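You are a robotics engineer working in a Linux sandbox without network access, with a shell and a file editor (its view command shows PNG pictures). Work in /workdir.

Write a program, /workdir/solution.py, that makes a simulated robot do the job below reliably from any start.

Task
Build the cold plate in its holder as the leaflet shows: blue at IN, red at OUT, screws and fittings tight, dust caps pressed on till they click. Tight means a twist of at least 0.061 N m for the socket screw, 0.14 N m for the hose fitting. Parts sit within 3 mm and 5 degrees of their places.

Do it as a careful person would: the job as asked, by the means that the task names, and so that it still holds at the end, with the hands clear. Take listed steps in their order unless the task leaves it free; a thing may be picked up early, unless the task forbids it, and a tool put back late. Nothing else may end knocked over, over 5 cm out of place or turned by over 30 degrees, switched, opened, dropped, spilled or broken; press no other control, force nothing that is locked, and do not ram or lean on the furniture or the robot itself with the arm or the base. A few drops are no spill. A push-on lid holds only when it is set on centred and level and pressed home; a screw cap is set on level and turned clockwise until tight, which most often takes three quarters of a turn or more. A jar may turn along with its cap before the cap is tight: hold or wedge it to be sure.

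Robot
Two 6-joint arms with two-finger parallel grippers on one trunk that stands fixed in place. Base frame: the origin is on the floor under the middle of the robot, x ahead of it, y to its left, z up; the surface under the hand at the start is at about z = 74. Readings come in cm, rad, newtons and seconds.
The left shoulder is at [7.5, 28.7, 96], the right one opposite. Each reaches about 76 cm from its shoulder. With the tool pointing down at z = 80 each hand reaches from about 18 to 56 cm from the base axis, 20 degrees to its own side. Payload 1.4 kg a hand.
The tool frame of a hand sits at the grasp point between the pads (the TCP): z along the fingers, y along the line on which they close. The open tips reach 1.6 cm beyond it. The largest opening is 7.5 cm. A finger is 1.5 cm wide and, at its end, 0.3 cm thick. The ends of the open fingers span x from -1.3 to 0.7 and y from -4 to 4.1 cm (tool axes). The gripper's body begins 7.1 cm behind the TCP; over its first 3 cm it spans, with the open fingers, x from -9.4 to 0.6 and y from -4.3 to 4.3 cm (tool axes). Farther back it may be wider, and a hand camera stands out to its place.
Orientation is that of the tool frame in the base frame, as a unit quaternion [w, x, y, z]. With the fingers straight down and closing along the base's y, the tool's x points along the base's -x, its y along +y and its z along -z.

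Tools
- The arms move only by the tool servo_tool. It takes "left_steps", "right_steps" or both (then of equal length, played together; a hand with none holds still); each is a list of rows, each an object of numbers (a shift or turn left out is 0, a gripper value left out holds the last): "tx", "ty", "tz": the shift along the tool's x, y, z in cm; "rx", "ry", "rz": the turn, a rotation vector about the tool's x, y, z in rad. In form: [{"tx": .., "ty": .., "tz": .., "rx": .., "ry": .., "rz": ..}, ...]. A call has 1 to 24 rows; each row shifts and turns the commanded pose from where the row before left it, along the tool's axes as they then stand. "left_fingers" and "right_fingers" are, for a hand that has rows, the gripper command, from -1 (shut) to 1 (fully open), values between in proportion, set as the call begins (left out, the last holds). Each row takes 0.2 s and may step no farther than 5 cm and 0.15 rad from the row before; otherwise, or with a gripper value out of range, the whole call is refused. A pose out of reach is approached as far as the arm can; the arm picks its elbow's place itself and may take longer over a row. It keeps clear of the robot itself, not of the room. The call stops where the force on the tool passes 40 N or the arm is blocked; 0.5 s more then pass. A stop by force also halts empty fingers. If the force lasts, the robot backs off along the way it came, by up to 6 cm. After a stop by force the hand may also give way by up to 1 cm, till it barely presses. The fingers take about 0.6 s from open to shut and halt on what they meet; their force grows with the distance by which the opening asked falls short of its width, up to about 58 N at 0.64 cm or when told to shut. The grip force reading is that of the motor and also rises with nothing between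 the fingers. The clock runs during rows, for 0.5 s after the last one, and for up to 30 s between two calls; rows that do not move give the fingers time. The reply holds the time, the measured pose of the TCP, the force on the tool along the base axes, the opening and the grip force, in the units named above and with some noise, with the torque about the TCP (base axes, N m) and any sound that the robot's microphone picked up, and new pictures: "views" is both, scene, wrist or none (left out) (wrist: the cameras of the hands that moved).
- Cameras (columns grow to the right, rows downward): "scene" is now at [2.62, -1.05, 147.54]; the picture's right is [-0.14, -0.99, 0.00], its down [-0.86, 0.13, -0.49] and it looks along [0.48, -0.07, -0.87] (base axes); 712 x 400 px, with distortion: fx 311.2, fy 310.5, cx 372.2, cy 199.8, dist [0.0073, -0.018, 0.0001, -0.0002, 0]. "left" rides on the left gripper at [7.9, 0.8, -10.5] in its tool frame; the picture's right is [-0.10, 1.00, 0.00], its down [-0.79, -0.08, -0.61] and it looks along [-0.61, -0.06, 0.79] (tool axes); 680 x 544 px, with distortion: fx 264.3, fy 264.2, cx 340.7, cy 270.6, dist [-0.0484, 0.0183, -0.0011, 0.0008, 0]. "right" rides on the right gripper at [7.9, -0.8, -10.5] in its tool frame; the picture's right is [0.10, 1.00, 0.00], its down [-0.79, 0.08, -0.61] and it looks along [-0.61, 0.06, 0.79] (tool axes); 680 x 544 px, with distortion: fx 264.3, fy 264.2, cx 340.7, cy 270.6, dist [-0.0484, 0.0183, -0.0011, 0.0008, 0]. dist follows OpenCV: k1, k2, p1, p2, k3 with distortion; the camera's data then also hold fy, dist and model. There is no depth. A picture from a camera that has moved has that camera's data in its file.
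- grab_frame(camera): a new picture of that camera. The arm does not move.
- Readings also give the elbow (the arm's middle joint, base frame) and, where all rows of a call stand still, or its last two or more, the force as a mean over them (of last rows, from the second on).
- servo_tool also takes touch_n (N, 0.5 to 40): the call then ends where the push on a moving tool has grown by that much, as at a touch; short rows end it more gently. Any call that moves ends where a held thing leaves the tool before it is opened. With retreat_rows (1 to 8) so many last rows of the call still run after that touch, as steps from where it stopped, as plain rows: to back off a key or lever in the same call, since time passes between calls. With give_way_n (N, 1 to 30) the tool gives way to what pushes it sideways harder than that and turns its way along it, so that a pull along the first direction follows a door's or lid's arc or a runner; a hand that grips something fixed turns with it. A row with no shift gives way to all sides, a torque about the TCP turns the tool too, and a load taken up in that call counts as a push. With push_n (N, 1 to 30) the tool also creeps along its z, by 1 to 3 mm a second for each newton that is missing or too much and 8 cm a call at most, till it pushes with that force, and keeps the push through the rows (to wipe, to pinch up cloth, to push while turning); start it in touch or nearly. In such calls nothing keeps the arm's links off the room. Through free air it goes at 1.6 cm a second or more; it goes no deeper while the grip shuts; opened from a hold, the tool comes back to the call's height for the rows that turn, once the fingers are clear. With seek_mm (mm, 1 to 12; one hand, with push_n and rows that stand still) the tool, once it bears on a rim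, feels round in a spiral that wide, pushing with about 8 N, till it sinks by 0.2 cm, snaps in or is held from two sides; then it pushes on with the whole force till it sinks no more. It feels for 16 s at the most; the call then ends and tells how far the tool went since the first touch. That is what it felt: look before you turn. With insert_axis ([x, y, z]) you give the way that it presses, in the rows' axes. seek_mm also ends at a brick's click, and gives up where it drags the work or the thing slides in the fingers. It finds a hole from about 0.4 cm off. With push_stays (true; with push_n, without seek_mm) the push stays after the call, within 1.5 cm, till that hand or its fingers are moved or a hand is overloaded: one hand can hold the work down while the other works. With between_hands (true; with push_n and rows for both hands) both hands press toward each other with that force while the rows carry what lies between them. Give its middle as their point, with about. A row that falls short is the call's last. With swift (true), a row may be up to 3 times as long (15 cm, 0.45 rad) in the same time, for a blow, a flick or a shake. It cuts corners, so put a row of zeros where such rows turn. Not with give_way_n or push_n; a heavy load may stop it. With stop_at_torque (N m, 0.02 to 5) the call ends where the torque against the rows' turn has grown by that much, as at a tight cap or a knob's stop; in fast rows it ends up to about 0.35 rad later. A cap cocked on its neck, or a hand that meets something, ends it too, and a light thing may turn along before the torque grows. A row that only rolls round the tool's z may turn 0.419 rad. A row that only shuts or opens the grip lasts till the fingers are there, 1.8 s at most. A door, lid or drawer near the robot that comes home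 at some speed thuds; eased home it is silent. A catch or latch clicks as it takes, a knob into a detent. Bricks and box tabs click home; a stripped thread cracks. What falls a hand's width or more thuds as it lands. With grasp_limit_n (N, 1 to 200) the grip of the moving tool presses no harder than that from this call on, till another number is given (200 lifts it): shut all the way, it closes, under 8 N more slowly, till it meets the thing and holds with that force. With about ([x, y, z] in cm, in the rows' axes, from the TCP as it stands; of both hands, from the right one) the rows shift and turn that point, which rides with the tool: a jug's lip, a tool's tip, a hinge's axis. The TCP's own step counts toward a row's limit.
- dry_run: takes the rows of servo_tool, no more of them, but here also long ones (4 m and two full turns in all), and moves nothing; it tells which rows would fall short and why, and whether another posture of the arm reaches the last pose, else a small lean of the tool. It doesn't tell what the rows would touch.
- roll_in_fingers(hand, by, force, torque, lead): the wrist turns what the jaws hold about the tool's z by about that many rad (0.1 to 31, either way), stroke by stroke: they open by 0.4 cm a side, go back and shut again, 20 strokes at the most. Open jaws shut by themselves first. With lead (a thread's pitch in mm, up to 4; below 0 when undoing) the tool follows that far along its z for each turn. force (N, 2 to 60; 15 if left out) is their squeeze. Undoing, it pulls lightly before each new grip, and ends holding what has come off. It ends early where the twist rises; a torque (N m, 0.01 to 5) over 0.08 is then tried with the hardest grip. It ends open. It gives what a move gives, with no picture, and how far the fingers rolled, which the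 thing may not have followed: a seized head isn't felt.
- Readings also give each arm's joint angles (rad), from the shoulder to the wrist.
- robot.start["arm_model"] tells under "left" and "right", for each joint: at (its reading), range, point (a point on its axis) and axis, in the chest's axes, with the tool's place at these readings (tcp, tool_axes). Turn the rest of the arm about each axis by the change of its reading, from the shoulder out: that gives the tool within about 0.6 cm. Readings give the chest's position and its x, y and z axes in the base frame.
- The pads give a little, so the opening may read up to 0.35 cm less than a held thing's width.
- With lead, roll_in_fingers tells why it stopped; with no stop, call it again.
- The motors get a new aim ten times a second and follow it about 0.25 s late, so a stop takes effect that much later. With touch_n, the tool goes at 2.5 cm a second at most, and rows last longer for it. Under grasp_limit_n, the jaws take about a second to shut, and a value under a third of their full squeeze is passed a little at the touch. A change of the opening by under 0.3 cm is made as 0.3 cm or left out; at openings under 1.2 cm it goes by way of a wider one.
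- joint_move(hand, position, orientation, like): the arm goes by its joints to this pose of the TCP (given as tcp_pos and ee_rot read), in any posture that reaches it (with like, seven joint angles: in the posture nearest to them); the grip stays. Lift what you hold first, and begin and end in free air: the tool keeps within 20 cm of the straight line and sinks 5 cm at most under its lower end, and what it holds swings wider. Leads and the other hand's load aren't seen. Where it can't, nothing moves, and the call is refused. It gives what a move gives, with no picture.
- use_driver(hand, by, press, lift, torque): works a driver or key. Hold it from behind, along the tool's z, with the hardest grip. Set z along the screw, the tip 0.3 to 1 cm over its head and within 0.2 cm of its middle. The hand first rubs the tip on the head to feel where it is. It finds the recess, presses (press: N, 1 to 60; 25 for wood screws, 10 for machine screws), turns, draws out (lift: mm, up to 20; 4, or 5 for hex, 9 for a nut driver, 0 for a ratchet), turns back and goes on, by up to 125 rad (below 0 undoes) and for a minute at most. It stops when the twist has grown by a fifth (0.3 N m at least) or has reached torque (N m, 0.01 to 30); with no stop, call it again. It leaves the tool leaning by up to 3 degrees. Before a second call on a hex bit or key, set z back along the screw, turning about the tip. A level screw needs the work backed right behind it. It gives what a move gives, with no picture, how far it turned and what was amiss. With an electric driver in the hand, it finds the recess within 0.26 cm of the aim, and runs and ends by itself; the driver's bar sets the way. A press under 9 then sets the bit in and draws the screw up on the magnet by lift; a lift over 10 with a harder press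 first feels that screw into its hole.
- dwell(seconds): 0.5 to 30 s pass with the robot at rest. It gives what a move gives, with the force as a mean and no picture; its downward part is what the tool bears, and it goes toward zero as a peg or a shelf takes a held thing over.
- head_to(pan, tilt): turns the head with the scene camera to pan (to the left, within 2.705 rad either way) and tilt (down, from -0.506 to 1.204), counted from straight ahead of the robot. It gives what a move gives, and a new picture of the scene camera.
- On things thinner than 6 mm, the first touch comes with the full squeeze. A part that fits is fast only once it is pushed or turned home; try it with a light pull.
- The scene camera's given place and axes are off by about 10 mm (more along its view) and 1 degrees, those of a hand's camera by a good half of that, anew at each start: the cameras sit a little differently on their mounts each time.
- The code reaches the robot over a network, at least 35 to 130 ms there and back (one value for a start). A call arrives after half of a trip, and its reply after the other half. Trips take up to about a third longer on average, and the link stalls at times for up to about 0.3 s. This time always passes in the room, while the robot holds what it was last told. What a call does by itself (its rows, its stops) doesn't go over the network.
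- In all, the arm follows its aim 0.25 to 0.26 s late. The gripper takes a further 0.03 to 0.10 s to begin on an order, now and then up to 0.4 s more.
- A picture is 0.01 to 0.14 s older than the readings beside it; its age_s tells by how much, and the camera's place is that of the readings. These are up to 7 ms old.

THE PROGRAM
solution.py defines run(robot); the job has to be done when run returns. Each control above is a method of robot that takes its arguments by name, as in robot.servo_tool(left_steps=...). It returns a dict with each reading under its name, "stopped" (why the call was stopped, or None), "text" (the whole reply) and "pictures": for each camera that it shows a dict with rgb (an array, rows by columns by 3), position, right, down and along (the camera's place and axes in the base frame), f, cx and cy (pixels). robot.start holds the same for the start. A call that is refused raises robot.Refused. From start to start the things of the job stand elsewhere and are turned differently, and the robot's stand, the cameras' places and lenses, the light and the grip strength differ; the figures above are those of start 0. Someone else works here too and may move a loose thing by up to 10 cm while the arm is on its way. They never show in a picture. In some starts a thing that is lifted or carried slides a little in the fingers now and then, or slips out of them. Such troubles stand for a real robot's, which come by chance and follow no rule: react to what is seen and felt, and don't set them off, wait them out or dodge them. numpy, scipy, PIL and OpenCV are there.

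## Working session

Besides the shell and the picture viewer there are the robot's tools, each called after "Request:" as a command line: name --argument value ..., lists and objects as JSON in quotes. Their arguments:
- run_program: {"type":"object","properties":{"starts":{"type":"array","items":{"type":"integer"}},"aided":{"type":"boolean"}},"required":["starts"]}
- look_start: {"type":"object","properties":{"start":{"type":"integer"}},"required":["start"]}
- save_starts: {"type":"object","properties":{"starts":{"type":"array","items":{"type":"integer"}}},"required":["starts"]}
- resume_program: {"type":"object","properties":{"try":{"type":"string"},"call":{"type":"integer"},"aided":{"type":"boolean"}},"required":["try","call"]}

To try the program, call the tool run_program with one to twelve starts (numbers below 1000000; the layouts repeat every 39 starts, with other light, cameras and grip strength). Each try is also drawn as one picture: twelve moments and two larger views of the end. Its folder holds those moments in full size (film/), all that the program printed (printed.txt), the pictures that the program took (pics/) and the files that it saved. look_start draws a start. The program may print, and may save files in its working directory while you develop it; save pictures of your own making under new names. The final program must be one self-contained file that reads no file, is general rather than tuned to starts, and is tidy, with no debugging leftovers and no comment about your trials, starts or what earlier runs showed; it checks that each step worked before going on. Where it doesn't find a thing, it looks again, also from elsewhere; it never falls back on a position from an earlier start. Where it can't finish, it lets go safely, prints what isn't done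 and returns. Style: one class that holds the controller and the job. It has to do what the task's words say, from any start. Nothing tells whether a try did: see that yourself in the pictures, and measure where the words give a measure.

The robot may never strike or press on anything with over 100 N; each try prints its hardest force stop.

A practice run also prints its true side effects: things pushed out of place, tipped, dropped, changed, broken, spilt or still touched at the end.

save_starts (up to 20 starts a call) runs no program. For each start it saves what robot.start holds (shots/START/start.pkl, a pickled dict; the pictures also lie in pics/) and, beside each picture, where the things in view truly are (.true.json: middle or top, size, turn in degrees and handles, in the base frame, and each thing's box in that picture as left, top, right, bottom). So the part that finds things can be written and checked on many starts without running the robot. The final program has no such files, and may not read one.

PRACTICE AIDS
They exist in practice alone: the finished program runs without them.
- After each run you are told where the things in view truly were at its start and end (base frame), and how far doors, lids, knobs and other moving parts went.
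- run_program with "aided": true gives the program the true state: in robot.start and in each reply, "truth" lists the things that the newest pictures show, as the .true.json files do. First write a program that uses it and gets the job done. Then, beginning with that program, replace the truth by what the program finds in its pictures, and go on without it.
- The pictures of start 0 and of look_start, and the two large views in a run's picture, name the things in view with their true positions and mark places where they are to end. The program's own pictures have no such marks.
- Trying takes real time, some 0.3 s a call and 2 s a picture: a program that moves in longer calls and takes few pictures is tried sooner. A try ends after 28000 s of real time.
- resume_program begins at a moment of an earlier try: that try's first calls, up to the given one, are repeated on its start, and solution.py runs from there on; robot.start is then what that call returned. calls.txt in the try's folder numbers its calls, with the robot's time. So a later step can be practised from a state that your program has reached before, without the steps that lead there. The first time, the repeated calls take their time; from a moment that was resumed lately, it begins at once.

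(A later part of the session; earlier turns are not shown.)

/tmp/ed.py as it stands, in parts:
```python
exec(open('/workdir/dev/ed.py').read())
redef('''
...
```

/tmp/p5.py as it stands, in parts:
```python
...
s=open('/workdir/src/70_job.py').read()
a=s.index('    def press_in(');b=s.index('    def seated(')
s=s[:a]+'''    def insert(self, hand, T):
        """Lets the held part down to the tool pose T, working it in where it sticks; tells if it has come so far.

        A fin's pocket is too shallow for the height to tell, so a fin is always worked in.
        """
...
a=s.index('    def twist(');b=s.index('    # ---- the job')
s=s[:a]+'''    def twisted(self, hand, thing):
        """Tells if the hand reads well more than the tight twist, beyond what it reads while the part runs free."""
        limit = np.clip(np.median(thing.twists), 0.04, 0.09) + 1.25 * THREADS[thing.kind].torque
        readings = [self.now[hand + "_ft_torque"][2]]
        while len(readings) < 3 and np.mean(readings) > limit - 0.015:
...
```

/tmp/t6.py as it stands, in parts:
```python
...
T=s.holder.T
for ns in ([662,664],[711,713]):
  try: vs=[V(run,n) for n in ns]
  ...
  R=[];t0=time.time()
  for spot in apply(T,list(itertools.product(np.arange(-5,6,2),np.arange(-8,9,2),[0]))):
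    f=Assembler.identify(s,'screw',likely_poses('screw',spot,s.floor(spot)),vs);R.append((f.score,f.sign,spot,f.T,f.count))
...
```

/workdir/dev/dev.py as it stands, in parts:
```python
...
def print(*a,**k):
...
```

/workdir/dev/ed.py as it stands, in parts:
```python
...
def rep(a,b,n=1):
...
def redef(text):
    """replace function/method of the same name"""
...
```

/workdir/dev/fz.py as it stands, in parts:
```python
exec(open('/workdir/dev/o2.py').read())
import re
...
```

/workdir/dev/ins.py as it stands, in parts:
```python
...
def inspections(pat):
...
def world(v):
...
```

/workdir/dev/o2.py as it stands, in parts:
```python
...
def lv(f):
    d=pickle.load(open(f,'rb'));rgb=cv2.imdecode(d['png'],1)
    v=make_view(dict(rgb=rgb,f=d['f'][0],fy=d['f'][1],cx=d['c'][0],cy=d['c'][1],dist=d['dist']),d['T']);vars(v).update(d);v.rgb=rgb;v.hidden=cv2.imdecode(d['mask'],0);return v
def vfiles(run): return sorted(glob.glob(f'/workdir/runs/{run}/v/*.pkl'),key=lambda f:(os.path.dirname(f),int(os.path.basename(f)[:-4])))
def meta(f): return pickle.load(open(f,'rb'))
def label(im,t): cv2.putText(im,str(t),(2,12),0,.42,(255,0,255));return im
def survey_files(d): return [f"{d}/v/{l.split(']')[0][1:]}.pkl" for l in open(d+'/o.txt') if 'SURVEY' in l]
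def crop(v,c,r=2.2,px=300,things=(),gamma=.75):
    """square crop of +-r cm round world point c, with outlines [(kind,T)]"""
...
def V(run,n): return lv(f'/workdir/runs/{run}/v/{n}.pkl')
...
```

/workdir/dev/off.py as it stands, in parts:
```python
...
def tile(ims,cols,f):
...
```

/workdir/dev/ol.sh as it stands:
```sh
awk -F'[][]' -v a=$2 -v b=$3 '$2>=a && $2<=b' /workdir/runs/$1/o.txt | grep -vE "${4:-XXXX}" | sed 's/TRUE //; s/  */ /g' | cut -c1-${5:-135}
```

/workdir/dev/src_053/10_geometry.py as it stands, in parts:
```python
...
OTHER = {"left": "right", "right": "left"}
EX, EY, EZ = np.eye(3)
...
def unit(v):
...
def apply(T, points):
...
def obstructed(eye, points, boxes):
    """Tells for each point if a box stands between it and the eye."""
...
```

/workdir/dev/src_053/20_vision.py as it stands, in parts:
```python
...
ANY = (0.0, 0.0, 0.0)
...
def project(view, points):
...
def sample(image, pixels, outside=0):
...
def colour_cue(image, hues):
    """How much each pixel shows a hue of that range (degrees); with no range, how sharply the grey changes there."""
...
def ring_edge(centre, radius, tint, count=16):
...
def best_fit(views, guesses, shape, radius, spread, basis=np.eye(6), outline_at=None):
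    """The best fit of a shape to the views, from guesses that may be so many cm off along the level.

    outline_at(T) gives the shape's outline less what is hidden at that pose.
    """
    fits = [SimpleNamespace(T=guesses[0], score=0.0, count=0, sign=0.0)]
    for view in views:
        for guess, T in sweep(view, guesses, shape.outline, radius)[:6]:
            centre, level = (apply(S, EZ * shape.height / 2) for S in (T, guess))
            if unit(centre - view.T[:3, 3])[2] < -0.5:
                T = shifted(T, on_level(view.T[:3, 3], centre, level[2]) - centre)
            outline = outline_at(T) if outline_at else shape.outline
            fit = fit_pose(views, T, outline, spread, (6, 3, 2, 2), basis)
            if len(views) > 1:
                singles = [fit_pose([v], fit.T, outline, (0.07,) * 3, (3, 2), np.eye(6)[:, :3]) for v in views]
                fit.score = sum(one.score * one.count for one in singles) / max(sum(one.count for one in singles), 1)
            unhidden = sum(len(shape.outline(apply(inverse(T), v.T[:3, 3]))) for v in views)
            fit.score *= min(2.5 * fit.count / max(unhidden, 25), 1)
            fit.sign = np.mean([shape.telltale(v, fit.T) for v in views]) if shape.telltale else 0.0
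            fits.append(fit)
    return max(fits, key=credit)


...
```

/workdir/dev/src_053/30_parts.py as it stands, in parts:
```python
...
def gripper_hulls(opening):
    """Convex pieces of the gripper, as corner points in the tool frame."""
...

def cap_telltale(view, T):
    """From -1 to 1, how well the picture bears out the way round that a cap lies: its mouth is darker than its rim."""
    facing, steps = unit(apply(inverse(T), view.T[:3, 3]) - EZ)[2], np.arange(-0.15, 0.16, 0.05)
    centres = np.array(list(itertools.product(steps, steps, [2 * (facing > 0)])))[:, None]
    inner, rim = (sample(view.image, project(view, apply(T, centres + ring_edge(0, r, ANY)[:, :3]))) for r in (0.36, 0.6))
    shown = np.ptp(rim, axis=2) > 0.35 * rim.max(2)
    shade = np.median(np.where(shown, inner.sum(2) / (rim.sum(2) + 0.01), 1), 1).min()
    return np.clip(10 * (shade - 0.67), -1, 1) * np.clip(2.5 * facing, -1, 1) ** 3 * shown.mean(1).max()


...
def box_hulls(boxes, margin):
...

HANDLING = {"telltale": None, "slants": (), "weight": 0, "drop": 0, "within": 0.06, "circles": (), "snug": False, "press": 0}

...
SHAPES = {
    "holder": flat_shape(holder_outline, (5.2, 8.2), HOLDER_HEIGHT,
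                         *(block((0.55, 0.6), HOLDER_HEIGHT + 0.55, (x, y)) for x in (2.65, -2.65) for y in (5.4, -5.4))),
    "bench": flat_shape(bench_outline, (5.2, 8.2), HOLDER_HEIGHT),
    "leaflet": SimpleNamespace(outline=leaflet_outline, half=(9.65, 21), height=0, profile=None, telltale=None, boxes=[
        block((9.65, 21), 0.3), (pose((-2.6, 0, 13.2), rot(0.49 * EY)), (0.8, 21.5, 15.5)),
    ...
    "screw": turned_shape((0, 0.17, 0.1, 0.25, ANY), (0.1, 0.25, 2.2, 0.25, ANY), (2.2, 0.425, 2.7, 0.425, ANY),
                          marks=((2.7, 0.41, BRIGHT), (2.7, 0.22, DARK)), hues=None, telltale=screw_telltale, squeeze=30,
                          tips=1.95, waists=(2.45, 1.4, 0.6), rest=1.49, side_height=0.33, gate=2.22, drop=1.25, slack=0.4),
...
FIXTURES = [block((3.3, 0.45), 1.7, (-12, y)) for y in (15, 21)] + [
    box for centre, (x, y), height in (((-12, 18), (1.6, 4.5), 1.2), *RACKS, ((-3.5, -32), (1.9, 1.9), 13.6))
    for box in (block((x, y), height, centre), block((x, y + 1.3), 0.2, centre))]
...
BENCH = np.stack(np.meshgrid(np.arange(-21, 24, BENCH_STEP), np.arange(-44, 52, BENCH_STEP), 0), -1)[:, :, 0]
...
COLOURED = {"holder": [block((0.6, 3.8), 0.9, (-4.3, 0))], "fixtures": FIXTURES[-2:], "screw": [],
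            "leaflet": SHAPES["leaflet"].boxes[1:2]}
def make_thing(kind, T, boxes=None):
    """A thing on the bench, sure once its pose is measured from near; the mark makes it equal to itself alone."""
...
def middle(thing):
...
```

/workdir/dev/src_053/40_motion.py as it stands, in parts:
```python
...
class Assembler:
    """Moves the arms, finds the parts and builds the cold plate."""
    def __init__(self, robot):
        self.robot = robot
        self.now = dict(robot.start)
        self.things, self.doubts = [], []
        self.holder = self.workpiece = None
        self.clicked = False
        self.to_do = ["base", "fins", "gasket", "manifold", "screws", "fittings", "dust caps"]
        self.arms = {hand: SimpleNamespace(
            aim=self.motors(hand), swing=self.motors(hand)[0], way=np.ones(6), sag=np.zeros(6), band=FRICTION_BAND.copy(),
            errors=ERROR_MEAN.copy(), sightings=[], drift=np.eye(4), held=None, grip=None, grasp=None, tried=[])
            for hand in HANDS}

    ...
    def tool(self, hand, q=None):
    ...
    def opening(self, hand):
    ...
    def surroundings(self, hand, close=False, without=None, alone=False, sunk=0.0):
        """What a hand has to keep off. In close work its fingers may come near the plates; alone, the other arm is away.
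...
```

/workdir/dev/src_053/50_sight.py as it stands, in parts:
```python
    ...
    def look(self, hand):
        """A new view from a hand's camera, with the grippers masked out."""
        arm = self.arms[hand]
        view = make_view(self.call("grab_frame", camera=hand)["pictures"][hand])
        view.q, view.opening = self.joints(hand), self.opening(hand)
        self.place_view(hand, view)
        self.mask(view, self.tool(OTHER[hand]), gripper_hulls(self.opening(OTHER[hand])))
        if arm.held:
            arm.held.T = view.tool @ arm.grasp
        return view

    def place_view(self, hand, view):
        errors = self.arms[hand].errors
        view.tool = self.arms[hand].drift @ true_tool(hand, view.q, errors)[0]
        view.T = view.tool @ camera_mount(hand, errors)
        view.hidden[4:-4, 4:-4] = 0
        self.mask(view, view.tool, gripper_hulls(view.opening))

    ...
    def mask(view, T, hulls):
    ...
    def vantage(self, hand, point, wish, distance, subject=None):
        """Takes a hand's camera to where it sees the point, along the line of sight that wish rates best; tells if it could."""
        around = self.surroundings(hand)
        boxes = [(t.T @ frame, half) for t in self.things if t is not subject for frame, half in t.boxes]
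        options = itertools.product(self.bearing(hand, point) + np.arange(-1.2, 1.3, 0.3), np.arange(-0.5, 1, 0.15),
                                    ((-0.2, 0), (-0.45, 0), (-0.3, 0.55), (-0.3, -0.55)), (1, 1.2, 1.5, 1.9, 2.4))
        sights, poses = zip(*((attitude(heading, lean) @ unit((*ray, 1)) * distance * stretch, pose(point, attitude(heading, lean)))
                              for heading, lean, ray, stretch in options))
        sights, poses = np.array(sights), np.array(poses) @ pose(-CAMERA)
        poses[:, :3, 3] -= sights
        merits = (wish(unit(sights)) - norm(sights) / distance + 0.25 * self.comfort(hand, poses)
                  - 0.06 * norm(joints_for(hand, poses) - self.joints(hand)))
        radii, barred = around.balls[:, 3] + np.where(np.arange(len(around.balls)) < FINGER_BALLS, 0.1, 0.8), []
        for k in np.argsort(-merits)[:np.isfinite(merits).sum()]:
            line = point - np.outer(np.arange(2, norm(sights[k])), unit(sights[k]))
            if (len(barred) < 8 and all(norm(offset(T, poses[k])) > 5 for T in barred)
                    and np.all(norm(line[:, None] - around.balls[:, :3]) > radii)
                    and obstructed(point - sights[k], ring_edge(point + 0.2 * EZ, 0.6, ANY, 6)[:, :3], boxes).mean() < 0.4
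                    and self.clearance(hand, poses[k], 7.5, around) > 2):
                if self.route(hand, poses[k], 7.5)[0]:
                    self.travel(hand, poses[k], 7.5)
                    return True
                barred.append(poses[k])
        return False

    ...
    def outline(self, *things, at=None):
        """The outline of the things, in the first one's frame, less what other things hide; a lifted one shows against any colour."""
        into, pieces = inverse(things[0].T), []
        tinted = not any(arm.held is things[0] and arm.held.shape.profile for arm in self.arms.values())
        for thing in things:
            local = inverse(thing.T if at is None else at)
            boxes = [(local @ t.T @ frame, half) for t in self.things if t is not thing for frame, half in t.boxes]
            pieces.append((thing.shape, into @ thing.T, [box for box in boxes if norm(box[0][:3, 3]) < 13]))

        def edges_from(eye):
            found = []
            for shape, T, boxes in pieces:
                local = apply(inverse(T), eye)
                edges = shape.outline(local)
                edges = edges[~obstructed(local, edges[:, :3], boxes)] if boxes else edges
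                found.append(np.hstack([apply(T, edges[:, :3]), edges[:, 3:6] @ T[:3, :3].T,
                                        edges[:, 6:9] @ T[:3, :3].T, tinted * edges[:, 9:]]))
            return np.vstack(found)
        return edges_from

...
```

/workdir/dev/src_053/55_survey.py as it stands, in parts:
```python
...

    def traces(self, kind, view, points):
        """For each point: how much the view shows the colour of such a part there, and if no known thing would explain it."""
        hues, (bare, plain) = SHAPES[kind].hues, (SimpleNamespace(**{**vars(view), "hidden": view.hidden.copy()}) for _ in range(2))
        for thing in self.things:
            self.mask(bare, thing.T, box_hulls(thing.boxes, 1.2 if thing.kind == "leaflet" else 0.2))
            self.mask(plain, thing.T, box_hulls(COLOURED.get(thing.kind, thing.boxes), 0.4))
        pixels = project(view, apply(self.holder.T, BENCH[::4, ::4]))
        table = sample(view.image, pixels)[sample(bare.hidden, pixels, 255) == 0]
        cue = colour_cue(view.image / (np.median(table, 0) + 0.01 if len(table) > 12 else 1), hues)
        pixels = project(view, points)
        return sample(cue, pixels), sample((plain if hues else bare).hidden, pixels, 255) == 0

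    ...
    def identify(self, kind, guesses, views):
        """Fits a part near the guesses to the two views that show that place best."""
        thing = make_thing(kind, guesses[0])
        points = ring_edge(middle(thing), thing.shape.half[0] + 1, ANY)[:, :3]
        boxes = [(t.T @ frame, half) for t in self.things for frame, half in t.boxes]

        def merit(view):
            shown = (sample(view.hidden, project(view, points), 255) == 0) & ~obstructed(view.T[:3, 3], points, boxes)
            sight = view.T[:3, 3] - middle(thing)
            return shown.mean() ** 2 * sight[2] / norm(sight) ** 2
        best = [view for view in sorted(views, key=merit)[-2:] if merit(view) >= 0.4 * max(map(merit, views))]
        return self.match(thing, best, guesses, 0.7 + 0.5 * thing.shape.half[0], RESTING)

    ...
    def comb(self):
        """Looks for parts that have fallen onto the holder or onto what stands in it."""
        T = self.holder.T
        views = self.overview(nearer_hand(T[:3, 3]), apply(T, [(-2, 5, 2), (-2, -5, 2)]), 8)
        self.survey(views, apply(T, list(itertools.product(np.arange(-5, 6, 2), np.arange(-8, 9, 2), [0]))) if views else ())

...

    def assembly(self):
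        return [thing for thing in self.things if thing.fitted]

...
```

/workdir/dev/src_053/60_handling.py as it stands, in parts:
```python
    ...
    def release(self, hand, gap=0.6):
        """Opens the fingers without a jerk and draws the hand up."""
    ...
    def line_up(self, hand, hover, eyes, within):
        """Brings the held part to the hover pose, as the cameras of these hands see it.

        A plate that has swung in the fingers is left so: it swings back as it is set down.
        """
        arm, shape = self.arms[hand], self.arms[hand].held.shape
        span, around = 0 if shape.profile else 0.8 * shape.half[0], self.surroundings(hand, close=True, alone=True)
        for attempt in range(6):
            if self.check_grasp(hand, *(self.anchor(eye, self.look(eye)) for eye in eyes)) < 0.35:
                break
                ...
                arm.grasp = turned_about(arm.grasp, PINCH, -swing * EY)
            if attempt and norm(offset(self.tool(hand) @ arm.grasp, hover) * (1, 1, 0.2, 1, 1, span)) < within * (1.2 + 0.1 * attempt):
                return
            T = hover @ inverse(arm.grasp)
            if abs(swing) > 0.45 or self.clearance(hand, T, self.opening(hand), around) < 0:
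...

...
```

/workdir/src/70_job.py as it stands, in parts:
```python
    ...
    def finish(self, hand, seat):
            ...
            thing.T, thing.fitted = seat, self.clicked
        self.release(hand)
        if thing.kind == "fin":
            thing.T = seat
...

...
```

```bash
cd /workdir && cat > dev/sg.py <<'EOF'
__name__='x';exec(open('/workdir/dev/ins.py').read())
L=[I for p in ('048_*','052_*','053_*') for I in inspections(p) if I.kind=='screw' and I.score>.4]
R=[]
for I in L:
    if .8<I.td<1.6: continue
    rows=[]
    for n in I.vs:
        v=V(I.run,n);s=world(v);t=make_thing('screw',I.T)
        px=project(v,apply(s.holder.T,BENCH[::4,::4]));b=SimpleNamespace(**{**vars(v),'hidden':v.hidden.copy()})
        for x in s.things:s.mask(b,x.T,box_hulls(x.boxes,.2))
        tb=sample(v.image,px)[sample(b.hidden,px,255)==0];w=np.median(tb,0) if len(tb)>12 else np.ones(3)
        P=apply(I.T,np.outer(np.arange(.3,2.6,.1),EZ));c=sample(v.image,project(v,P))
        rows.append((c,w))
    R.append((I.run,I.n,I.td<.8,I.score,I.T,I.vs,rows))
pickle.dump(R,open('/tmp/sg.pkl','wb'));print(len(R),sum(r[2] for r in R))
EOF
python dev/sg.py; cat > /tmp/t7.py <<'EOF'
import pickle,numpy as np
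np.set_printoptions(precision=2,suppress=True,linewidth=200)
R=pickle.load(open('/tmp/sg.pkl','rb'));F=[]
for run,n,real,sc,T,vs,rows in R:
    f=[]
    for c,w in rows:
        d=c/w;f.append([np.median(np.ptp(c,axis=1)/(c.max(1)+.05)),np.median(np.ptp(d,axis=1)/(d.max(1)+.05)),np.percentile(d.min(1),80),np.median(d.min(1)),np.percentile(c.min(1),80)])
    f=np.array(f);F.append([real,T[2,2]>.9,*f[:,:2].min(0),*f[:,2:].max(0)])
    if not real: print(run[2:],n,sc,T[:3,3],f'{T[2,2]:.1f}',np.array(F[-1][2:]))
F=np.array(F)
for st in (0,1):
    m=(F[:,0]>0)&(F[:,1]==st);print('real standing',st,m.sum());print(np.percentile(F[m,2:],[0,2,50,98,100],axis=0))
EOF
python /tmp/t7.py
```

```text
306 277
8_start154 100 0.46 [43.48  3.01 74.21] 0.1 [0.14 0.01 0.98 0.97 0.7 ]
2_start211 474 0.45 [56.06  2.85 74.87] 0.1 [0.38 0.43 0.78 0.68 0.57]
2_start213 509 0.76 [40.77 -8.28 77.  ] -1.0 [0.36 0.38 0.83 0.75 0.89]
2_start213 529 0.76 [40.76 -8.28 76.99] -1.0 [0.32 0.36 0.82 0.8  0.74]
2_start213 561 0.76 [40.84 -8.3  76.98] -1.0 [0.31 0.34 0.85 0.84 0.78]
2_start213 595 0.58 [41.55 -7.6  77.11] -1.0 [0.36 0.37 0.38 0.35 0.35]
3_start221 620 0.61 [38.08  7.84 74.74] 0.0 [0.32 0.36 1.05 0.86 0.79]
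3_start221 630 0.6 [39.34  6.8  75.5 ] 1.0 [0.07 0.09 0.68 0.29 0.55]
3_start221 669 0.58 [37.96 -4.03 75.23] 0.0 [0.37 0.43 0.67 0.58 0.62]
3_start221 679 0.58 [39.82 -1.55 75.04] 0.1 [0.09 0.07 0.56 0.4  0.5 ]
3_start221 694 0.5 [40.03 -1.6  75.05] 0.1 [0.27 0.33 0.45 0.37 0.38]
3_start221 716 0.63 [33.91  8.01 75.01] 0.1 [0.4  0.43 0.59 0.54 0.52]
3_start221 720 0.58 [40.71 -0.55 75.15] 0.0 [0.03 0.06 0.51 0.5  0.42]
3_start221 728 0.43 [40.71 -0.55 75.15] 0.0 [0.35 0.41 0.59 0.57 0.53]
3_start221 747 0.52 [33.58  1.95 74.94] 0.1 [0.37 0.43 1.04 0.57 0.83]
3_start221 767 0.56 [33.04 -0.7  77.48] -1.0 [0.24 0.28 1.12 0.91 1.02]
3_start221 787 0.51 [34.3   1.18 75.02] 0.1 [0.18 0.24 1.05 0.82 0.99]
3_start221 798 0.43 [34.3   1.18 75.02] 0.1 [0.31 0.36 1.03 0.81 0.88]
3_start221 818 0.53 [34.28 -1.01 74.9 ] 0.1 [0.33 0.39 0.63 0.59 0.49]
3_start221 836 0.46 [34.44 -2.55 75.09] 0.1 [0.36 0.42 0.92 0.57 0.69]
3_start221 851 0.61 [32.53 -1.95 74.93] 0.1 [0.37 0.43 0.83 0.78 0.71]
3_start221 857 0.43 [32.53 -1.95 74.93] 0.1 [0.24 0.3  0.7  0.67 0.57]
3_start221 892 0.43 [41.88 -0.96 75.02] 0.1 [0.35 0.4  0.68 0.66 0.62]
3_start221 916 0.67 [32.82  0.89 74.65] 0.0 [0.35 0.41 0.81 0.69 0.74]
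3_start221 931 0.64 [33.27 -1.96 74.63] -0.0 [0.27 0.33 1.08 0.86 0.89]
3_start221 951 0.53 [33.58 -1.95 74.9 ] 0.1 [0.22 0.28 1.21 1.07 1.  ]
3_start221 974 0.46 [33.74  1.39 74.94] 0.1 [0.37 0.42 1.12 0.61 1.  ]
3_start221 993 0.42 [33.48  0.95 74.95] 0.1 [0.37 0.42 1.14 0.72 0.94]
3_start228 362 0.51 [ 30.53 -13.    74.19] 0.1 [0.05 0.07 1.21 1.2  1.16]
real standing 0 265
[[0.   0.   0.36 0.32 0.29]
 [0.01 0.01 0.54 0.48 0.43]
 [0.08 0.02 0.95 0.79 0.83]
 [0.2  0.06 1.28 1.15 1.17]
 [0.23 0.07 1.59 1.53 1.27]]
real standing 1 12
[[0.   0.03 0.81 0.56 0.66]
 [0.   0.03 0.84 0.56 0.72]
 [0.03 0.03 1.23 1.21 1.22]
 [0.08 0.05 1.41 1.35 1.27]
 [0.08 0.06 1.43 1.37 1.27]]
```

```bash
cd /workdir && cat > /tmp/e6.py <<'EOF'
exec(open('/workdir/dev/ed.py').read())
rep('''def cap_telltale(view, T):''','''def screw_likeness(view, T):
    """From 0.5 to 1, how free of colour the picture is along a screw's axis."""
    colours = sample(view.image, project(view, apply(T, np.outer(np.arange(0.3, 2.6, 0.1), EZ)))) / view.white
    return np.clip(1.5 - 5 * np.median(np.ptp(colours, axis=1) / (colours.max(1) + 0.05)), 0.5, 1)


def cap_telltale(view, T):''')
rep('HANDLING = {"telltale": None, ','HANDLING = {"telltale": None, "likeness": None, ')
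rep('profile=None, telltale=None, boxes=[','profile=None, **HANDLING, boxes=[')
rep('telltale=screw_telltale, squeeze=30,','telltale=screw_telltale, likeness=screw_likeness, squeeze=30,')
rep('''            fit.sign = np.mean([shape.telltale''','''            fit.score *= np.mean([shape.likeness(v, fit.T) for v in views]) if shape.likeness else 1.0
            fit.sign = np.mean([shape.telltale''')
rep("held=None, grip=None, grasp=None, tried=[])","white=np.ones(3), held=None, grip=None, grasp=None, tried=[])")
rep('''        self.mask(view, self.tool(OTHER[hand]), gripper_hulls(self.opening(OTHER[hand])))
''','''        self.mask(view, self.tool(OTHER[hand]), gripper_hulls(self.opening(OTHER[hand])))
        view.white = arm.white = self.table_colour(view, arm.white)
''')
rep('''    def place_view(self, hand, view):''','''    def table_colour(self, view, usual):
        """The colour that the bare table has in a view; the usual one if too little of it shows."""
        spots = apply(self.holder.T, BENCH[::4, ::4]).reshape(-1, 3)
        spots = spots[sample(view.hidden, project(view, spots), 255) == 0]
        spots = spots[~obstructed(view.T[:3, 3], spots, self.boxes())]
        return np.median(sample(view.image, project(view, spots)), 0) + 0.01 if len(spots) > 40 else usual

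    def place_view(self, hand, view):''')
redef('''
    def traces(self, kind, view, points):
        """For each point: how much the view shows the colour of such a part there, and if no known thing explains it."""
        hues, plain = SHAPES[kind].hues, SimpleNamespace(**{**vars(view), "hidden": view.hidden.copy()})
        for thing in self.things:
            boxes, margin = (COLOURED.get(thing.kind, thing.boxes), 0.4) if hues else (thing.boxes, 0.2)
            self.mask(plain, thing.T, box_hulls(boxes, 1.2 if thing.kind == "leaflet" and not hues else margin))
        pixels = project(view, points)
        return sample(colour_cue(view.image / view.white, hues), pixels), sample(plain.hidden, pixels, 255) == 0
''')
rep('''    def assembly(self):''','''    def boxes(self, without=None):
        """The boxes, each a pose and its half sizes, that the known things fill."""
        return [(thing.T @ frame, half) for thing in self.things if thing is not without for frame, half in thing.boxes]

    def assembly(self):''')
rep('''        around = self.surroundings(hand)
        boxes = [(t.T @ frame, half) for t in self.things if t is not subject for frame, half in t.boxes]
''','''        around, boxes = self.surroundings(hand), self.boxes(subject)
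''')
rep('''        points = ring_edge(middle(thing), thing.shape.half[0] + 1, ANY)[:, :3]
        boxes = [(t.T @ frame, half) for t in self.things for frame, half in t.boxes]
''','''        points, boxes = ring_edge(middle(thing), thing.shape.half[0] + 1, ANY)[:, :3], self.boxes()
''')
rep("boxes = [(local @ t.T @ frame, half) for t in self.things if t is not thing for frame, half in t.boxes]",
    "boxes = [(local @ frame, half) for frame, half in self.boxes(thing)]")
rep("np.arange(-5, 6, 2), np.arange(-8, 9, 2), [0]","np.arange(-5.25, 6, 1.5), np.arange(-8.25, 9, 1.5), [0]")
rep('''        self.release(hand)
        if thing.kind == "fin":''','''        self.release(hand, 1.2 if thing.shape.profile else 0.6)
        if thing.kind == "fin":''')
EOF
python /tmp/e6.py
python - <<'EOF'
f='/workdir/dev/o2.py';s=open(f).read()
s=s.replace("v.hidden=cv2.imdecode(d['mask'],0);return v","""v.hidden=cv2.imdecode(d['mask'],0)
    if 'white' not in d and 'things' in d:
        th=[make_thing(k,T,FIXTURES if k=='fixtures' else None) for k,T in d['things']];w=SimpleNamespace(holder=th[0],things=th);w.boxes=lambda:Assembler.boxes(w)
        v.white=Assembler.table_colour(w,v,np.ones(3))
    return v""")
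open(f,'w').write(s)
EOF
sed -i 's/np.arange(-5,6,2),np.arange(-8,9,2)/np.arange(-5.25,6,1.5),np.arange(-8.25,9,1.5)/; s/\[711,713\]/[710,712]/; s/\[:9\]/[:5]/' /tmp/t6.py; python /tmp/t6.py
```

```text
[('holder', '(37.45,1.95,74.00|y0.8 t0.0@0)'), ('manifold', '(37.43,1.96,75.75|y-89.0 t0.0@0)'), ('base', '(37.44,1.93,74.80|y-89.0 t0.0@0)'), ('fin', '(37.49,-0.15,75.30|y90.7 t0.0@0)'), ('screw', '(39.51,-2.80,75.50|y-89.0 t0.0@0)'), ('screw', '(35.34,6.73,75.50|y-104.0 t0.0@0)'), ('gasket', '(37.42,1.95,75.55|y91.0 t0.0@0)'), ('fin', '(37.39,4.03,75.30|y-89.2 t0.0@0)'), ('screw', '(35.51,-2.87,75.50|y-89.0 t0.0@0)')]
0.70 -0.99 [42.67  4.27] (42.32,5.62,74.21|y-97.5 t85.4@-97) 39
0.55 -0.63 [42.71  1.27] (42.36,2.34,74.21|y-97.0 t85.4@-97) 58
0.53 -0.02 [41.26 -1.75] (42.42,-1.19,75.02|y-121.5 t85.4@-122) 48
0.53 0.39 [42.78 -3.23] (42.27,-0.93,74.21|y-85.7 t85.4@-86) 71
0.52 0.08 [38.15  5.71] (38.69,5.66,77.58|y-177.8 t85.3@-178) 159
near
0.42 0.04 [36.67  4.18] (38.69,4.65,77.58|y159.7 t85.4@160) 202
0.45 0.84 [36.65  5.68] (37.21,5.01,77.59|y134.4 t85.3@134) 133
0.43 0.44 [36.62  7.18] (35.24,7.52,77.57|y-61.2 t85.4@-61) 138
0.41 0.19 [38.17  4.21] (38.02,5.98,77.59|y-88.0 t85.4@-88) 163
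0.52 0.08 [38.15  5.71] (38.69,5.66,77.58|y-177.8 t85.3@-178) 159
0.44 0.64 [38.12  7.21] (37.45,7.25,77.55|y-1.4 t85.4@-1) 160
38.91885304450989
0.53 0.05 [38.15  5.71] (35.95,5.64,77.58|y-1.0 t85.4@-1) 158
0.48 0.15 [38.17  4.21] (38.22,6.04,77.57|y-94.2 t85.4@-94) 162
0.46 0.02 [36.67  4.18] (36.72,3.15,77.57|y100.0 t85.4@100) 164
0.45 0.61 [38.12  7.21] (37.43,7.26,77.56|y-2.0 t85.4@-2) 160
0.45 0.62 [39.62  7.23] (37.44,7.26,77.56|y-2.0 t85.4@-2) 160
near
0.46 0.02 [36.67  4.18] (36.72,3.15,77.57|y100.0 t85.4@100) 164
0.42 0.83 [36.65  5.68] (37.21,5.03,77.58|y134.2 t85.3@134) 134
0.40 0.52 [36.62  7.18] (35.19,7.57,77.57|y-60.9 t85.4@-61) 136
0.48 0.15 [38.17  4.21] (38.22,6.04,77.57|y-94.2 t85.4@-94) 162
0.53 0.05 [38.15  5.71] (35.95,5.64,77.58|y-1.0 t85.4@-1) 158
0.45 0.61 [38.12  7.21] (37.43,7.26,77.56|y-2.0 t85.4@-2) 160
41.74437618255615
```

```bash
cd /workdir && bash dev/ol.sh 053_start230 452 474 'find|lower' 140; echo; bash dev/ol.sh 053_start240 600 644 'find|lower' 140; echo; bash dev/ol.sh 053_start256 620 663 'find|lower' 140
```

```text
[457] inspect screw True 0.94 s0.5 (29.10,-12.56,74.06|y88.0 t85.3@88) d[2.09 2.03 1.26] y-177.0 t85 z[73.6, 75.0]
[457] plan screw (30.82,-18.59,74.11|y-139.1 t84.4@-139) right way7 lean28 m5.24 f0.0 
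[461] settle True 1 calls -1.3 0.2 -1.1 -0.3 0.3 -0.2
[463] settle True 1 calls -0.1 -0.3 -0.2 0.0 -0.0 -0.1
[468] take True w0.68
[471] witness True (53.39,8.47,85.09|y111.9 t140.2@-69)
[473] grasp 0.64 2 -0.3 0.1 -2.7 -0.1 -7.2 -0.0 (45.54,3.35,79.44|y-29.6 t7.4@-31) d[ 0.63 -0.61 2.17] y132.0 t0 z[79.7, 82.4]
[473] PRINT Mishap: the screw does not line up with its seat

[600] witness True (26.30,-19.95,89.18|y140.8 t157.1@-39)
[602] grasp 0.79 2 1.7 -0.1 2.1 0.1 -2.0 -0.1 (35.97,-12.69,78.38|y-89.2 t1.7@66) d[-0.31 -0.38 -0.31] y106.0 t0 z[78.3, 81.0]
[612] settle False 10 calls 2.6 -0.8 1.7 0.0 0.0 0.1
[614] grasp 0.66 2 0.1 -0.1 -0.4 0.1 0.2 -0.1 (36.66,-12.67,77.89|y-88.9 t0.2@-38) d[-0.1 -0.08 -0.41] y107.0 t2 z[77.8, 80.6]
[618] settle True 4 calls -0.6 -0.4 0.7 0.0 -0.2 -0.0
[620] grasp 0.69 2 -0.0 0.1 0.1 -0.1 0.0 0.0 (36.19,-12.77,77.82|y-89.1 t0.2@174) d[-0.28 -0.17 -0.72] y107.0 t2 z[77.8, 80.5]
[621] settle True 1 calls -0.4 -0.1 -0.2 -0.0 0.1 -0.1
[623] grasp 0.75 2 0.1 0.1 0.2 -0.1 0.2 0.0 (36.16,-12.75,77.68|y-89.1 t0.2@-70) d[-0.04 -0.36 -0.31] y107.0 t1 z[77.6, 80.4]
[633] settle False 10 calls 0.6 -0.9 1.2 -0.0 -0.3 0.0
[635] grasp 0.73 2 0.9 0.1 0.4 -0.1 1.7 0.0 (36.38,-12.77,77.74|y-89.0 t1.7@-104) d[-0.12 0.23 0.11] y107.0 t1 z[77.8, 80.5]
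[638] settle True 3 calls 0.2 0.1 -0.5 -0.2 -0.1 0.1
[640] grasp 0.68 2 -0.0 0.0 -0.3 -0.0 -0.3 0.0 (36.39,-12.64,77.69|y-88.8 t0.5@96) d[-0.32 0.42 0.6 ] y107.0 t1 z[77.7, 80.4]
[643] settle True 3 calls 0.5 -0.2 -0.1 -0.2 -0.2 -0.2
[643] PRINT Mishap: the screw does not line up with its seat

[620] settle True 1 calls 0.4 -1.2 0.1 -0.1 0.1 -0.3
[622] settle True 1 calls -0.6 -0.5 0.4 -0.2 0.1 -0.1
[627] take True w0.7
[631] witness True (56.60,8.59,88.18|y144.3 t139.6@-35)
[633] grasp 0.57 2 0.9 0.0 1.9 -0.0 0.1 0.0 (54.78,-4.43,78.92|y15.8 t0.2@-12) d[ 1.95 -0.58 1.32] y176.0 t3 z[79.0, 81.8]
[636] settle True 3 calls 0.2 -0.5 -0.0 -0.1 -0.1 -0.2
[638] grasp 0.61 2 -0.6 -0.2 -0.5 0.2 -0.3 -0.1 (54.76,-4.55,77.81|y15.5 t0.3@145) d[ 1.3 -0.46 0.37] y176.0 t3 z[77.8, 80.6]
[639] settle True 1 calls -0.1 0.1 0.3 0.0 -0.1 -0.1
[641] grasp 0.68 2 -1.1 -0.3 0.3 0.3 -5.2 -0.2 (54.78,-4.47,77.81|y15.6 t5.3@-168) d[ 1.25 -0.03 -0.5 ] y176.0 t2 z[77.8, 80.5]
[651] settle False 10 calls 0.7 -1.1 0.3 0.0 0.0 -0.1
[653] grasp 0.63 2 -0.2 0.2 -0.2 -0.2 -0.1 0.1 (54.75,-4.59,77.80|y15.8 t0.3@-104) d[ 1.31 -0. -0.52] y176.0 t6 z[77.7, 80.5]
[654] settle True 1 calls -0.0 -0.3 0.6 0.0 -0.1 0.2
[656] grasp 0.67 2 -0.3 -0.2 -0.1 0.2 -0.2 -0.1 (54.70,-4.61,77.67|y15.9 t0.4@160) d[ 1.89 0.11 -1.16] y176.0 t6 z[77.5, 80.3]
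[657] settle True 1 calls 0.3 -0.3 -0.0 0.0 -0.4 0.0
[659] grasp 0.6 2 -0.1 -0.1 0.3 0.1 -0.8 -0.0 (54.84,-4.47,77.85|y15.8 t1.1@-168) d[ 1.6 -0.16 -1.04] y176.0 t6 z[77.7, 80.5]
[662] settle True 3 calls 0.1 0.5 -1.2 -0.0 0.1 -0.1
[662] PRINT Mishap: the screw does not line up with its seat
```

```bash
cd /workdir && cat > /tmp/e7.py <<'EOF'
exec(open('/workdir/dev/ed.py').read())
redef('''
def screw_likeness(view, T):
    """A factor on a screw's score: its metal is free of colour, and on a dark ground it shows as a bright ridge."""
    across = np.outer((0, -0.12, 0.12, -0.65, 0.65), unit(np.cross(T[:3, 2], T[:3, 3] - view.T[:3, 3])))
    points = apply(T, np.outer(np.arange(0.3, 2.6, 0.1), EZ)) + across[:, None]
    colours = sample(view.image, project(view, points)) / view.white
    tinge, greys = np.median(np.ptp(colours[0], axis=1) / (colours[0].max(1) + 0.05)), colours.min(2)
    ridge = np.percentile(greys[:3].max(0) / (greys[3:].max(0) + 0.05), 25)
    return np.clip(1.5 - 5 * tinge, 0.5, 1) * np.clip(0.2 + 0.8 * ridge, 1, 1.4)
''')
rep("< within * (1.2 + 0.1 * attempt):\n                return\n","< within * (1.1 + 0.2 * attempt):\n                return\n")
rep('''        for attempt in range(6):
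            if self.check_grasp''','''        for attempt in range(7):
            if self.check_grasp''')
EOF
python /tmp/e7.py; python /tmp/t6.py | tail -n +2 | grep -v "^0.[34]" 
```

```text
0.79 0.11 [36.65  5.68] (38.71,5.89,77.57|y-172.4 t85.3@-172) 198
0.71 0.11 [38.15  5.71] (38.70,6.00,77.55|y-170.0 t85.3@-170) 198
0.70 -0.99 [42.67  4.27] (42.32,5.62,74.21|y-97.5 t85.4@-97) 39
0.55 -0.63 [42.71  1.27] (42.36,2.34,74.21|y-97.0 t85.4@-97) 58
0.53 -0.02 [41.26 -1.75] (42.42,-1.19,75.02|y-121.5 t85.4@-122) 48
near
0.79 0.11 [36.65  5.68] (38.71,5.89,77.57|y-172.4 t85.3@-172) 198
0.71 0.11 [38.15  5.71] (38.70,6.00,77.55|y-170.0 t85.3@-170) 198
41.47165513038635
0.70 0.15 [38.15  5.71] (38.68,6.05,77.53|y-168.4 t85.4@-168) 199
0.68 0.15 [36.65  5.68] (38.66,6.04,77.55|y-167.8 t85.3@-168) 199
near
0.68 0.15 [36.65  5.68] (38.66,6.04,77.55|y-167.8 t85.3@-168) 199
0.70 0.15 [38.15  5.71] (38.68,6.05,77.53|y-168.4 t85.4@-168) 199
43.46488118171692
```

```bash
cd /workdir && bash dev/ol.sh 053_start240 285 400 'find|witness|settle True' 140 | sed -n '3,48p'; echo; bash dev/ol.sh 053_start256 300 388 'find|witness|settle True' 140 | head -30
```

```text
[301] grasp 0.76 2 -0.4 0.0 0.8 -0.2 -0.4 0.0 (38.29,-8.06,77.57|y91.2 t0.5@-48) d[-0.24 0.11 0.28] y-90.0 t0 z[77.6, 77.9]
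[305] grasp 0.8 2 -0.1 -0.0 0.1 -0.2 -0.0 -0.1 (38.28,-7.83,76.70|y90.8 t0.1@-78) d[-0.21 -0.18 0.96] y-90.0 t0 z[76.7, 77.0]
[307] lower 0.57 2 calls
[308] circle 0.1 1 z76.64 [2.5, 1.7, -0.4]
[309] circle 0.2 2 z76.63 [0.6, 0.4, -0.7]
[312] grasp 0.76 2 -0.0 0.0 0.1 0.0 -0.0 0.1 (38.21,-7.77,77.61|y91.0 t0.2@-88) d[-0.49 0.16 0.93] y-90.0 t0 z[77.6, 77.9]
[318] grasp 0.81 2 0.1 -0.0 -0.2 0.1 0.1 -0.1 (38.27,-7.87,76.60|y91.3 t0.3@83) d[-0.05 0.16 1.01] y-90.0 t0 z[76.6, 76.9]
[320] lower 0.58 2 calls
[321] circle 0.1 1 z76.66 [1.6, 2.2, -1.3]
[322] circle 0.2 2 z76.64 [0.4, -0.1, 0.3]
[325] grasp 0.73 2 -0.1 -0.0 0.1 0.2 -0.1 -0.0 (38.59,-7.66,77.69|y90.9 t0.8@-140) d[-0.26 0.2 0.07] y-90.0 t1 z[77.7, 78.0]
[337] grasp 0.81 2 -0.0 0.0 -0.0 -0.0 0.1 0.0 (38.27,-7.85,76.66|y90.9 t0.3@55) d[-0.08 -0. 0.38] y-90.0 t0 z[76.7, 76.9]
[339] lower 0.57 2 calls
[340] circle 0.1 1 z76.67 [0.8, 0.5, -0.2]
[341] circle 0.2 2 z76.66 [1.6, -0.2, -0.9]
[344] grasp 0.76 2 -0.0 0.0 0.0 -0.0 -0.1 0.1 (38.34,-7.77,77.41|y91.1 t0.1@6) d[0.18 0.18 0.88] y-90.0 t0 z[77.4, 77.7]
[349] grasp 0.8 2 0.0 -0.1 -0.0 -0.0 0.0 -0.0 (38.26,-7.75,76.61|y90.9 t0.2@11) d[-0.01 0.05 0.85] y-90.0 t0 z[76.7, 76.9]
[355] grasp 0.82 2 0.1 0.0 -0.1 -0.0 0.1 0.0 (38.33,-7.85,76.63|y91.1 t0.1@-172) d[0.36 0.05 0.67] y-90.0 t0 z[76.7, 76.9]
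[357] lower 0.59 2 calls
[358] circle 0.1 1 z76.66 [0.1, -0.2, -0.7]
[359] circle 0.2 2 z76.65 [2.5, 2.0, -0.2]
[360] PRINT Mishap: the gasket does not go into its seat
[366] lower -0.27 2 calls
[375] inspect gasket True 0.91 s0.0 (25.99,10.10,75.68|y91.2 t0.6@-132) d[ 0.36 -1.77 0.21] y-90.0 t0 z[75.7, 75.9]
[375] plan gasket (25.99,10.10,75.68|y91.2 t0.6@-132) left way5 lean19 m7.18 f0.0 
[382] lower 0.01 1 calls
[385] take True w5.54
[390] grasp 0.83 2 -0.2 -0.2 1.0 0.2 -0.3 -0.2 (38.19,-8.01,77.95|y90.7 t0.7@59) d[-0.21 -0.44 0.5 ] y-90.0 t0 z[77.9, 78.2]
[396] grasp 0.86 2 -0.1 0.0 0.3 0.0 -0.1 -0.0 (38.35,-7.86,76.69|y91.0 t0.0@-68) d[0.17 0.13 0.11] y-90.0 t0 z[76.7, 77.0]
[398] lower -0.17 2 calls
[400] grasp 0.81 2 0.2 -0.0 -0.4 -0.0 0.2 -0.1 (38.23,-7.82,75.85|y91.0 t0.2@-86) d[ 0.3 -0.33 0.53] y-90.0 t0 z[75.9, 76.1]
[400] misfit 0.07 0.32 -0.4 0.5 3.0 0.2 0.0 0.1 d[ 0.3 -0.33 0.53] y-90.0 t0 z[75.9, 76.1]

[301] misfit 0.03 0.01 0.2 -0.2 -0.0 0.1 -0.3 0.1 d[-0.38 0.23 -0.24] y90.0 t0 z[75.3, 76.6]
[301] SEATED fin True [0.87, 0.77, 0.36, 0.87] d[-0.41 0.23 -0.25] y90.0 t0 z[75.3, 76.6]
[301] CHECKPOINT fin
[301] plan gasket (44.42,18.53,75.74|y90.8 t0.9@-117) left way5 lean53 m6.52 f0.0 
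[309] lower -0.25 2 calls
[312] take True w5.57
[317] grasp 0.49 2 -0.5 -0.0 0.6 0.3 -0.2 0.1 (56.53,0.20,77.81|y90.2 t0.5@39) d[-0.1 0.25 0.85] y-90.0 t0 z[77.8, 78.1]
[327] grasp 0.56 2 -0.0 -0.1 -0.5 -0.0 -0.3 -0.1 (56.75,0.37,76.65|y90.7 t0.3@75) d[-0.25 0.56 0.52] y-90.0 t0 z[76.7, 76.9]
[330] lower 0.29 3 calls
[331] circle 0.1 1 z76.37 [2.2, -1.0, 0.3]
[332] circle 0.2 2 z76.44 [6.8, -0.6, 1.2]
[335] grasp 0.59 2 -0.0 0.1 0.0 -0.0 -0.3 0.1 (56.53,0.43,77.01|y90.6 t0.8@9) d[-0.12 0.01 0.89] y-90.0 t1 z[77.0, 77.3]
[340] grasp 0.61 2 -0.1 0.1 0.0 -0.1 -0.0 -0.1 (56.80,0.29,76.85|y90.5 t0.1@-48) d[-0.75 0.46 0.49] y-90.0 t0 z[76.9, 77.1]
[343] lower 0.45 3 calls
[344] circle 0.1 1 z76.36 [-3.2, -0.4, 2.2]
[345] circle 0.2 2 z76.36 [3.2, -0.4, 1.5]
[348] grasp 0.61 2 0.1 0.0 -0.0 0.2 0.0 0.2 (56.64,0.37,76.75|y90.4 t0.5@-15) d[-1.14 0.58 0.53] y-90.0 t1 z[76.8, 77.1]
[354] grasp 0.63 2 -0.2 0.1 -0.3 -0.3 -0.3 -0.0 (56.87,0.33,76.89|y90.8 t0.5@129) d[-0.43 0.01 1.08] y-90.0 t1 z[76.9, 77.2]
[363] grasp 0.57 2 -0.5 -0.1 -0.5 -1.3 -0.0 1.0 (56.72,0.30,76.56|y91.0 t1.7@178) d[-0.91 0.34 1.38] y-90.0 t2 z[76.5, 77.0]
[366] lower 0.36 3 calls
[367] circle 0.1 1 z76.60 [5.3, -1.6, 0.1]
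[368] circle 0.2 2 z76.44 [2.4, -0.8, 1.0]
[371] grasp 0.54 2 -0.5 -0.3 -0.2 0.5 -0.6 -0.1 (56.64,0.39,77.20|y90.4 t0.7@14) d[-0.24 0.44 1.04] y-90.0 t1 z[77.2, 77.5]
[378] grasp 0.6 2 0.1 0.1 -0.3 0.2 -0.1 -0.0 (56.76,0.41,76.65|y90.7 t0.3@1) d[-0.35 0.21 0.53] y-90.0 t0 z[76.7, 76.9]
[381] grasp 0.62 2 0.0 0.2 0.0 0.1 -0.1 0.0 (56.73,0.34,76.72|y90.5 t0.1@59) d[-1.13 -0.14 0.77] y-90.0 t0 z[76.8, 77.0]
[384] lower 0.38 3 calls
[385] circle 0.1 1 z76.50 [8.6, -2.2, -0.7]
[386] circle 0.2 2 z76.45 [10.1, -1.8, -0.3]
[387] PRINT Mishap: the gasket does not go into its seat
```

```bash
cd /workdir && grep -E "plan gasket|SEATED (fin|base)" runs/053_start240/o.txt runs/053_start256/o.txt runs/052_start220/o.txt | cut -c6-150; bash dev/ol.sh 053_start256 388 440 'find|witness|settle True' 140 | tail -9; cat > /tmp/t8.py <<'EOF'
__name__='x';exec(open('/workdir/dev/ins.py').read())
ims=[]
for run,ns in(('053_start240',(317,318,395,396)),('053_start256',(339,340,380,381))):
  for n in ns:
    v=V(run,n);T=[T for k,T in v.things if k=='base'][0];ims.append(label(crop(v,T[:3,3]+EZ*1.7,6.5,330,[]),f'{run[9:]} {n}'))
tile(ims,4,'/tmp/a.png')
EOF
python /tmp/t8.py
```

```text
053_start240/o.txt:[156] SEATED base True [0.96, 0.96, 0.26, 0.96] TRUE d[-0.07  0.16  5.25] y-90.0 t0 z[74.8, 76.5]
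053_start240/o.txt:[236] SEATED fin True [0.94, 0.53, 0.38, 0.94] TRUE d[-0.73  0.04 -0.25] y90.0 t0 z[75.3, 76.6]
053_start240/o.txt:[284] SEATED fin True [0.92, 0.51, 0.44, 0.92] TRUE d[ 0.12  0.17 -0.25] y90.0 t0 z[75.3, 76.6]
053_start240/o.txt:[284] plan gasket (25.83,10.01,75.75|y91.1 t0.2@-157) right way0 lean7 m7.29 f0.0 
053_start240/o.txt:[375] plan gasket (25.99,10.10,75.68|y91.2 t0.6@-132) left way5 lean19 m7.18 f0.0 
053_start256/o.txt:[172] SEATED base True [0.91, 0.91, 0.33, 0.91] TRUE d[-0.24 -0.01  5.25] y-90.0 t0 z[74.8, 76.5]
053_start256/o.txt:[251] SEATED fin True [0.8, 0.47, 0.25, 0.8] TRUE d[-0.22 -0.12 -0.25] y90.0 t0 z[75.3, 76.6]
053_start256/o.txt:[301] SEATED fin True [0.87, 0.77, 0.36, 0.87] TRUE d[-0.41  0.23 -0.25] y90.0 t0 z[75.3, 76.6]
053_start256/o.txt:[301] plan gasket (44.42,18.53,75.74|y90.8 t0.9@-117) left way5 lean53 m6.52 f0.0 
053_start256/o.txt:[401] plan gasket (44.13,18.13,75.48|y90.3 t1.2@-176) right way0 lean50 m6.25 f0.0 
052_start220/o.txt:[160] SEATED base True [0.95, 0.95, 0.28, 0.95] TRUE d[-0.28  0.11  5.25] y90.0 t0 z[74.8, 76.5]
052_start220/o.txt:[225] SEATED fin True [0.93, 0.58, 0.49, 0.93] TRUE d[ 0.77  0.15 -0.25] y90.0 t0 z[75.3, 76.6]
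052_start220/o.txt:[269] SEATED fin True [0.91, 0.64, 0.53, 0.91] TRUE d[ 0.64  0.37 -0.25] y90.0 t0 z[75.3, 76.6]
052_start220/o.txt:[269] plan gasket (42.18,17.44,75.67|y89.6 t0.7@-80) right way0 lean45 m6.86 f0.0 
052_start220/o.txt:[365] plan gasket (42.48,17.87,75.79|y89.9 t0.8@-109) left way5 lean53 m6.75 f0.0 
[394] lower -0.28 3 calls
[401] inspect gasket True 0.80 s0.0 (44.13,18.13,75.48|y90.3 t1.2@-176) d[ 1.87 -0.5 2.17] y-90.0 t0 z[75.7, 75.9]
[401] plan gasket (44.13,18.13,75.48|y90.3 t1.2@-176) right way0 lean50 m6.25 f0.0 
[415] lower 0.34 2 calls
[418] take True w5.54
[423] grasp 0.67 2 -0.9 0.1 1.9 -0.5 -0.2 0.3 (56.86,0.57,78.04|y90.8 t4.1@-174) d[-0.37 0.61 0.62] y-90.0 t4 z[77.9, 78.5]
[430] grasp 0.72 2 -0.4 -0.1 -0.2 0.3 -0.2 -0.2 (56.76,0.40,77.18|y90.7 t4.9@-176) d[-0.3 0.35 0.19] y-90.0 t5 z[77.0, 77.7]
[437] grasp 0.71 2 0.1 0.0 -0.1 0.0 0.0 -0.1 (56.75,0.40,76.94|y90.8 t4.6@-178) d[-0.24 0.35 0.65] y-90.0 t5 z[76.8, 77.4]
```

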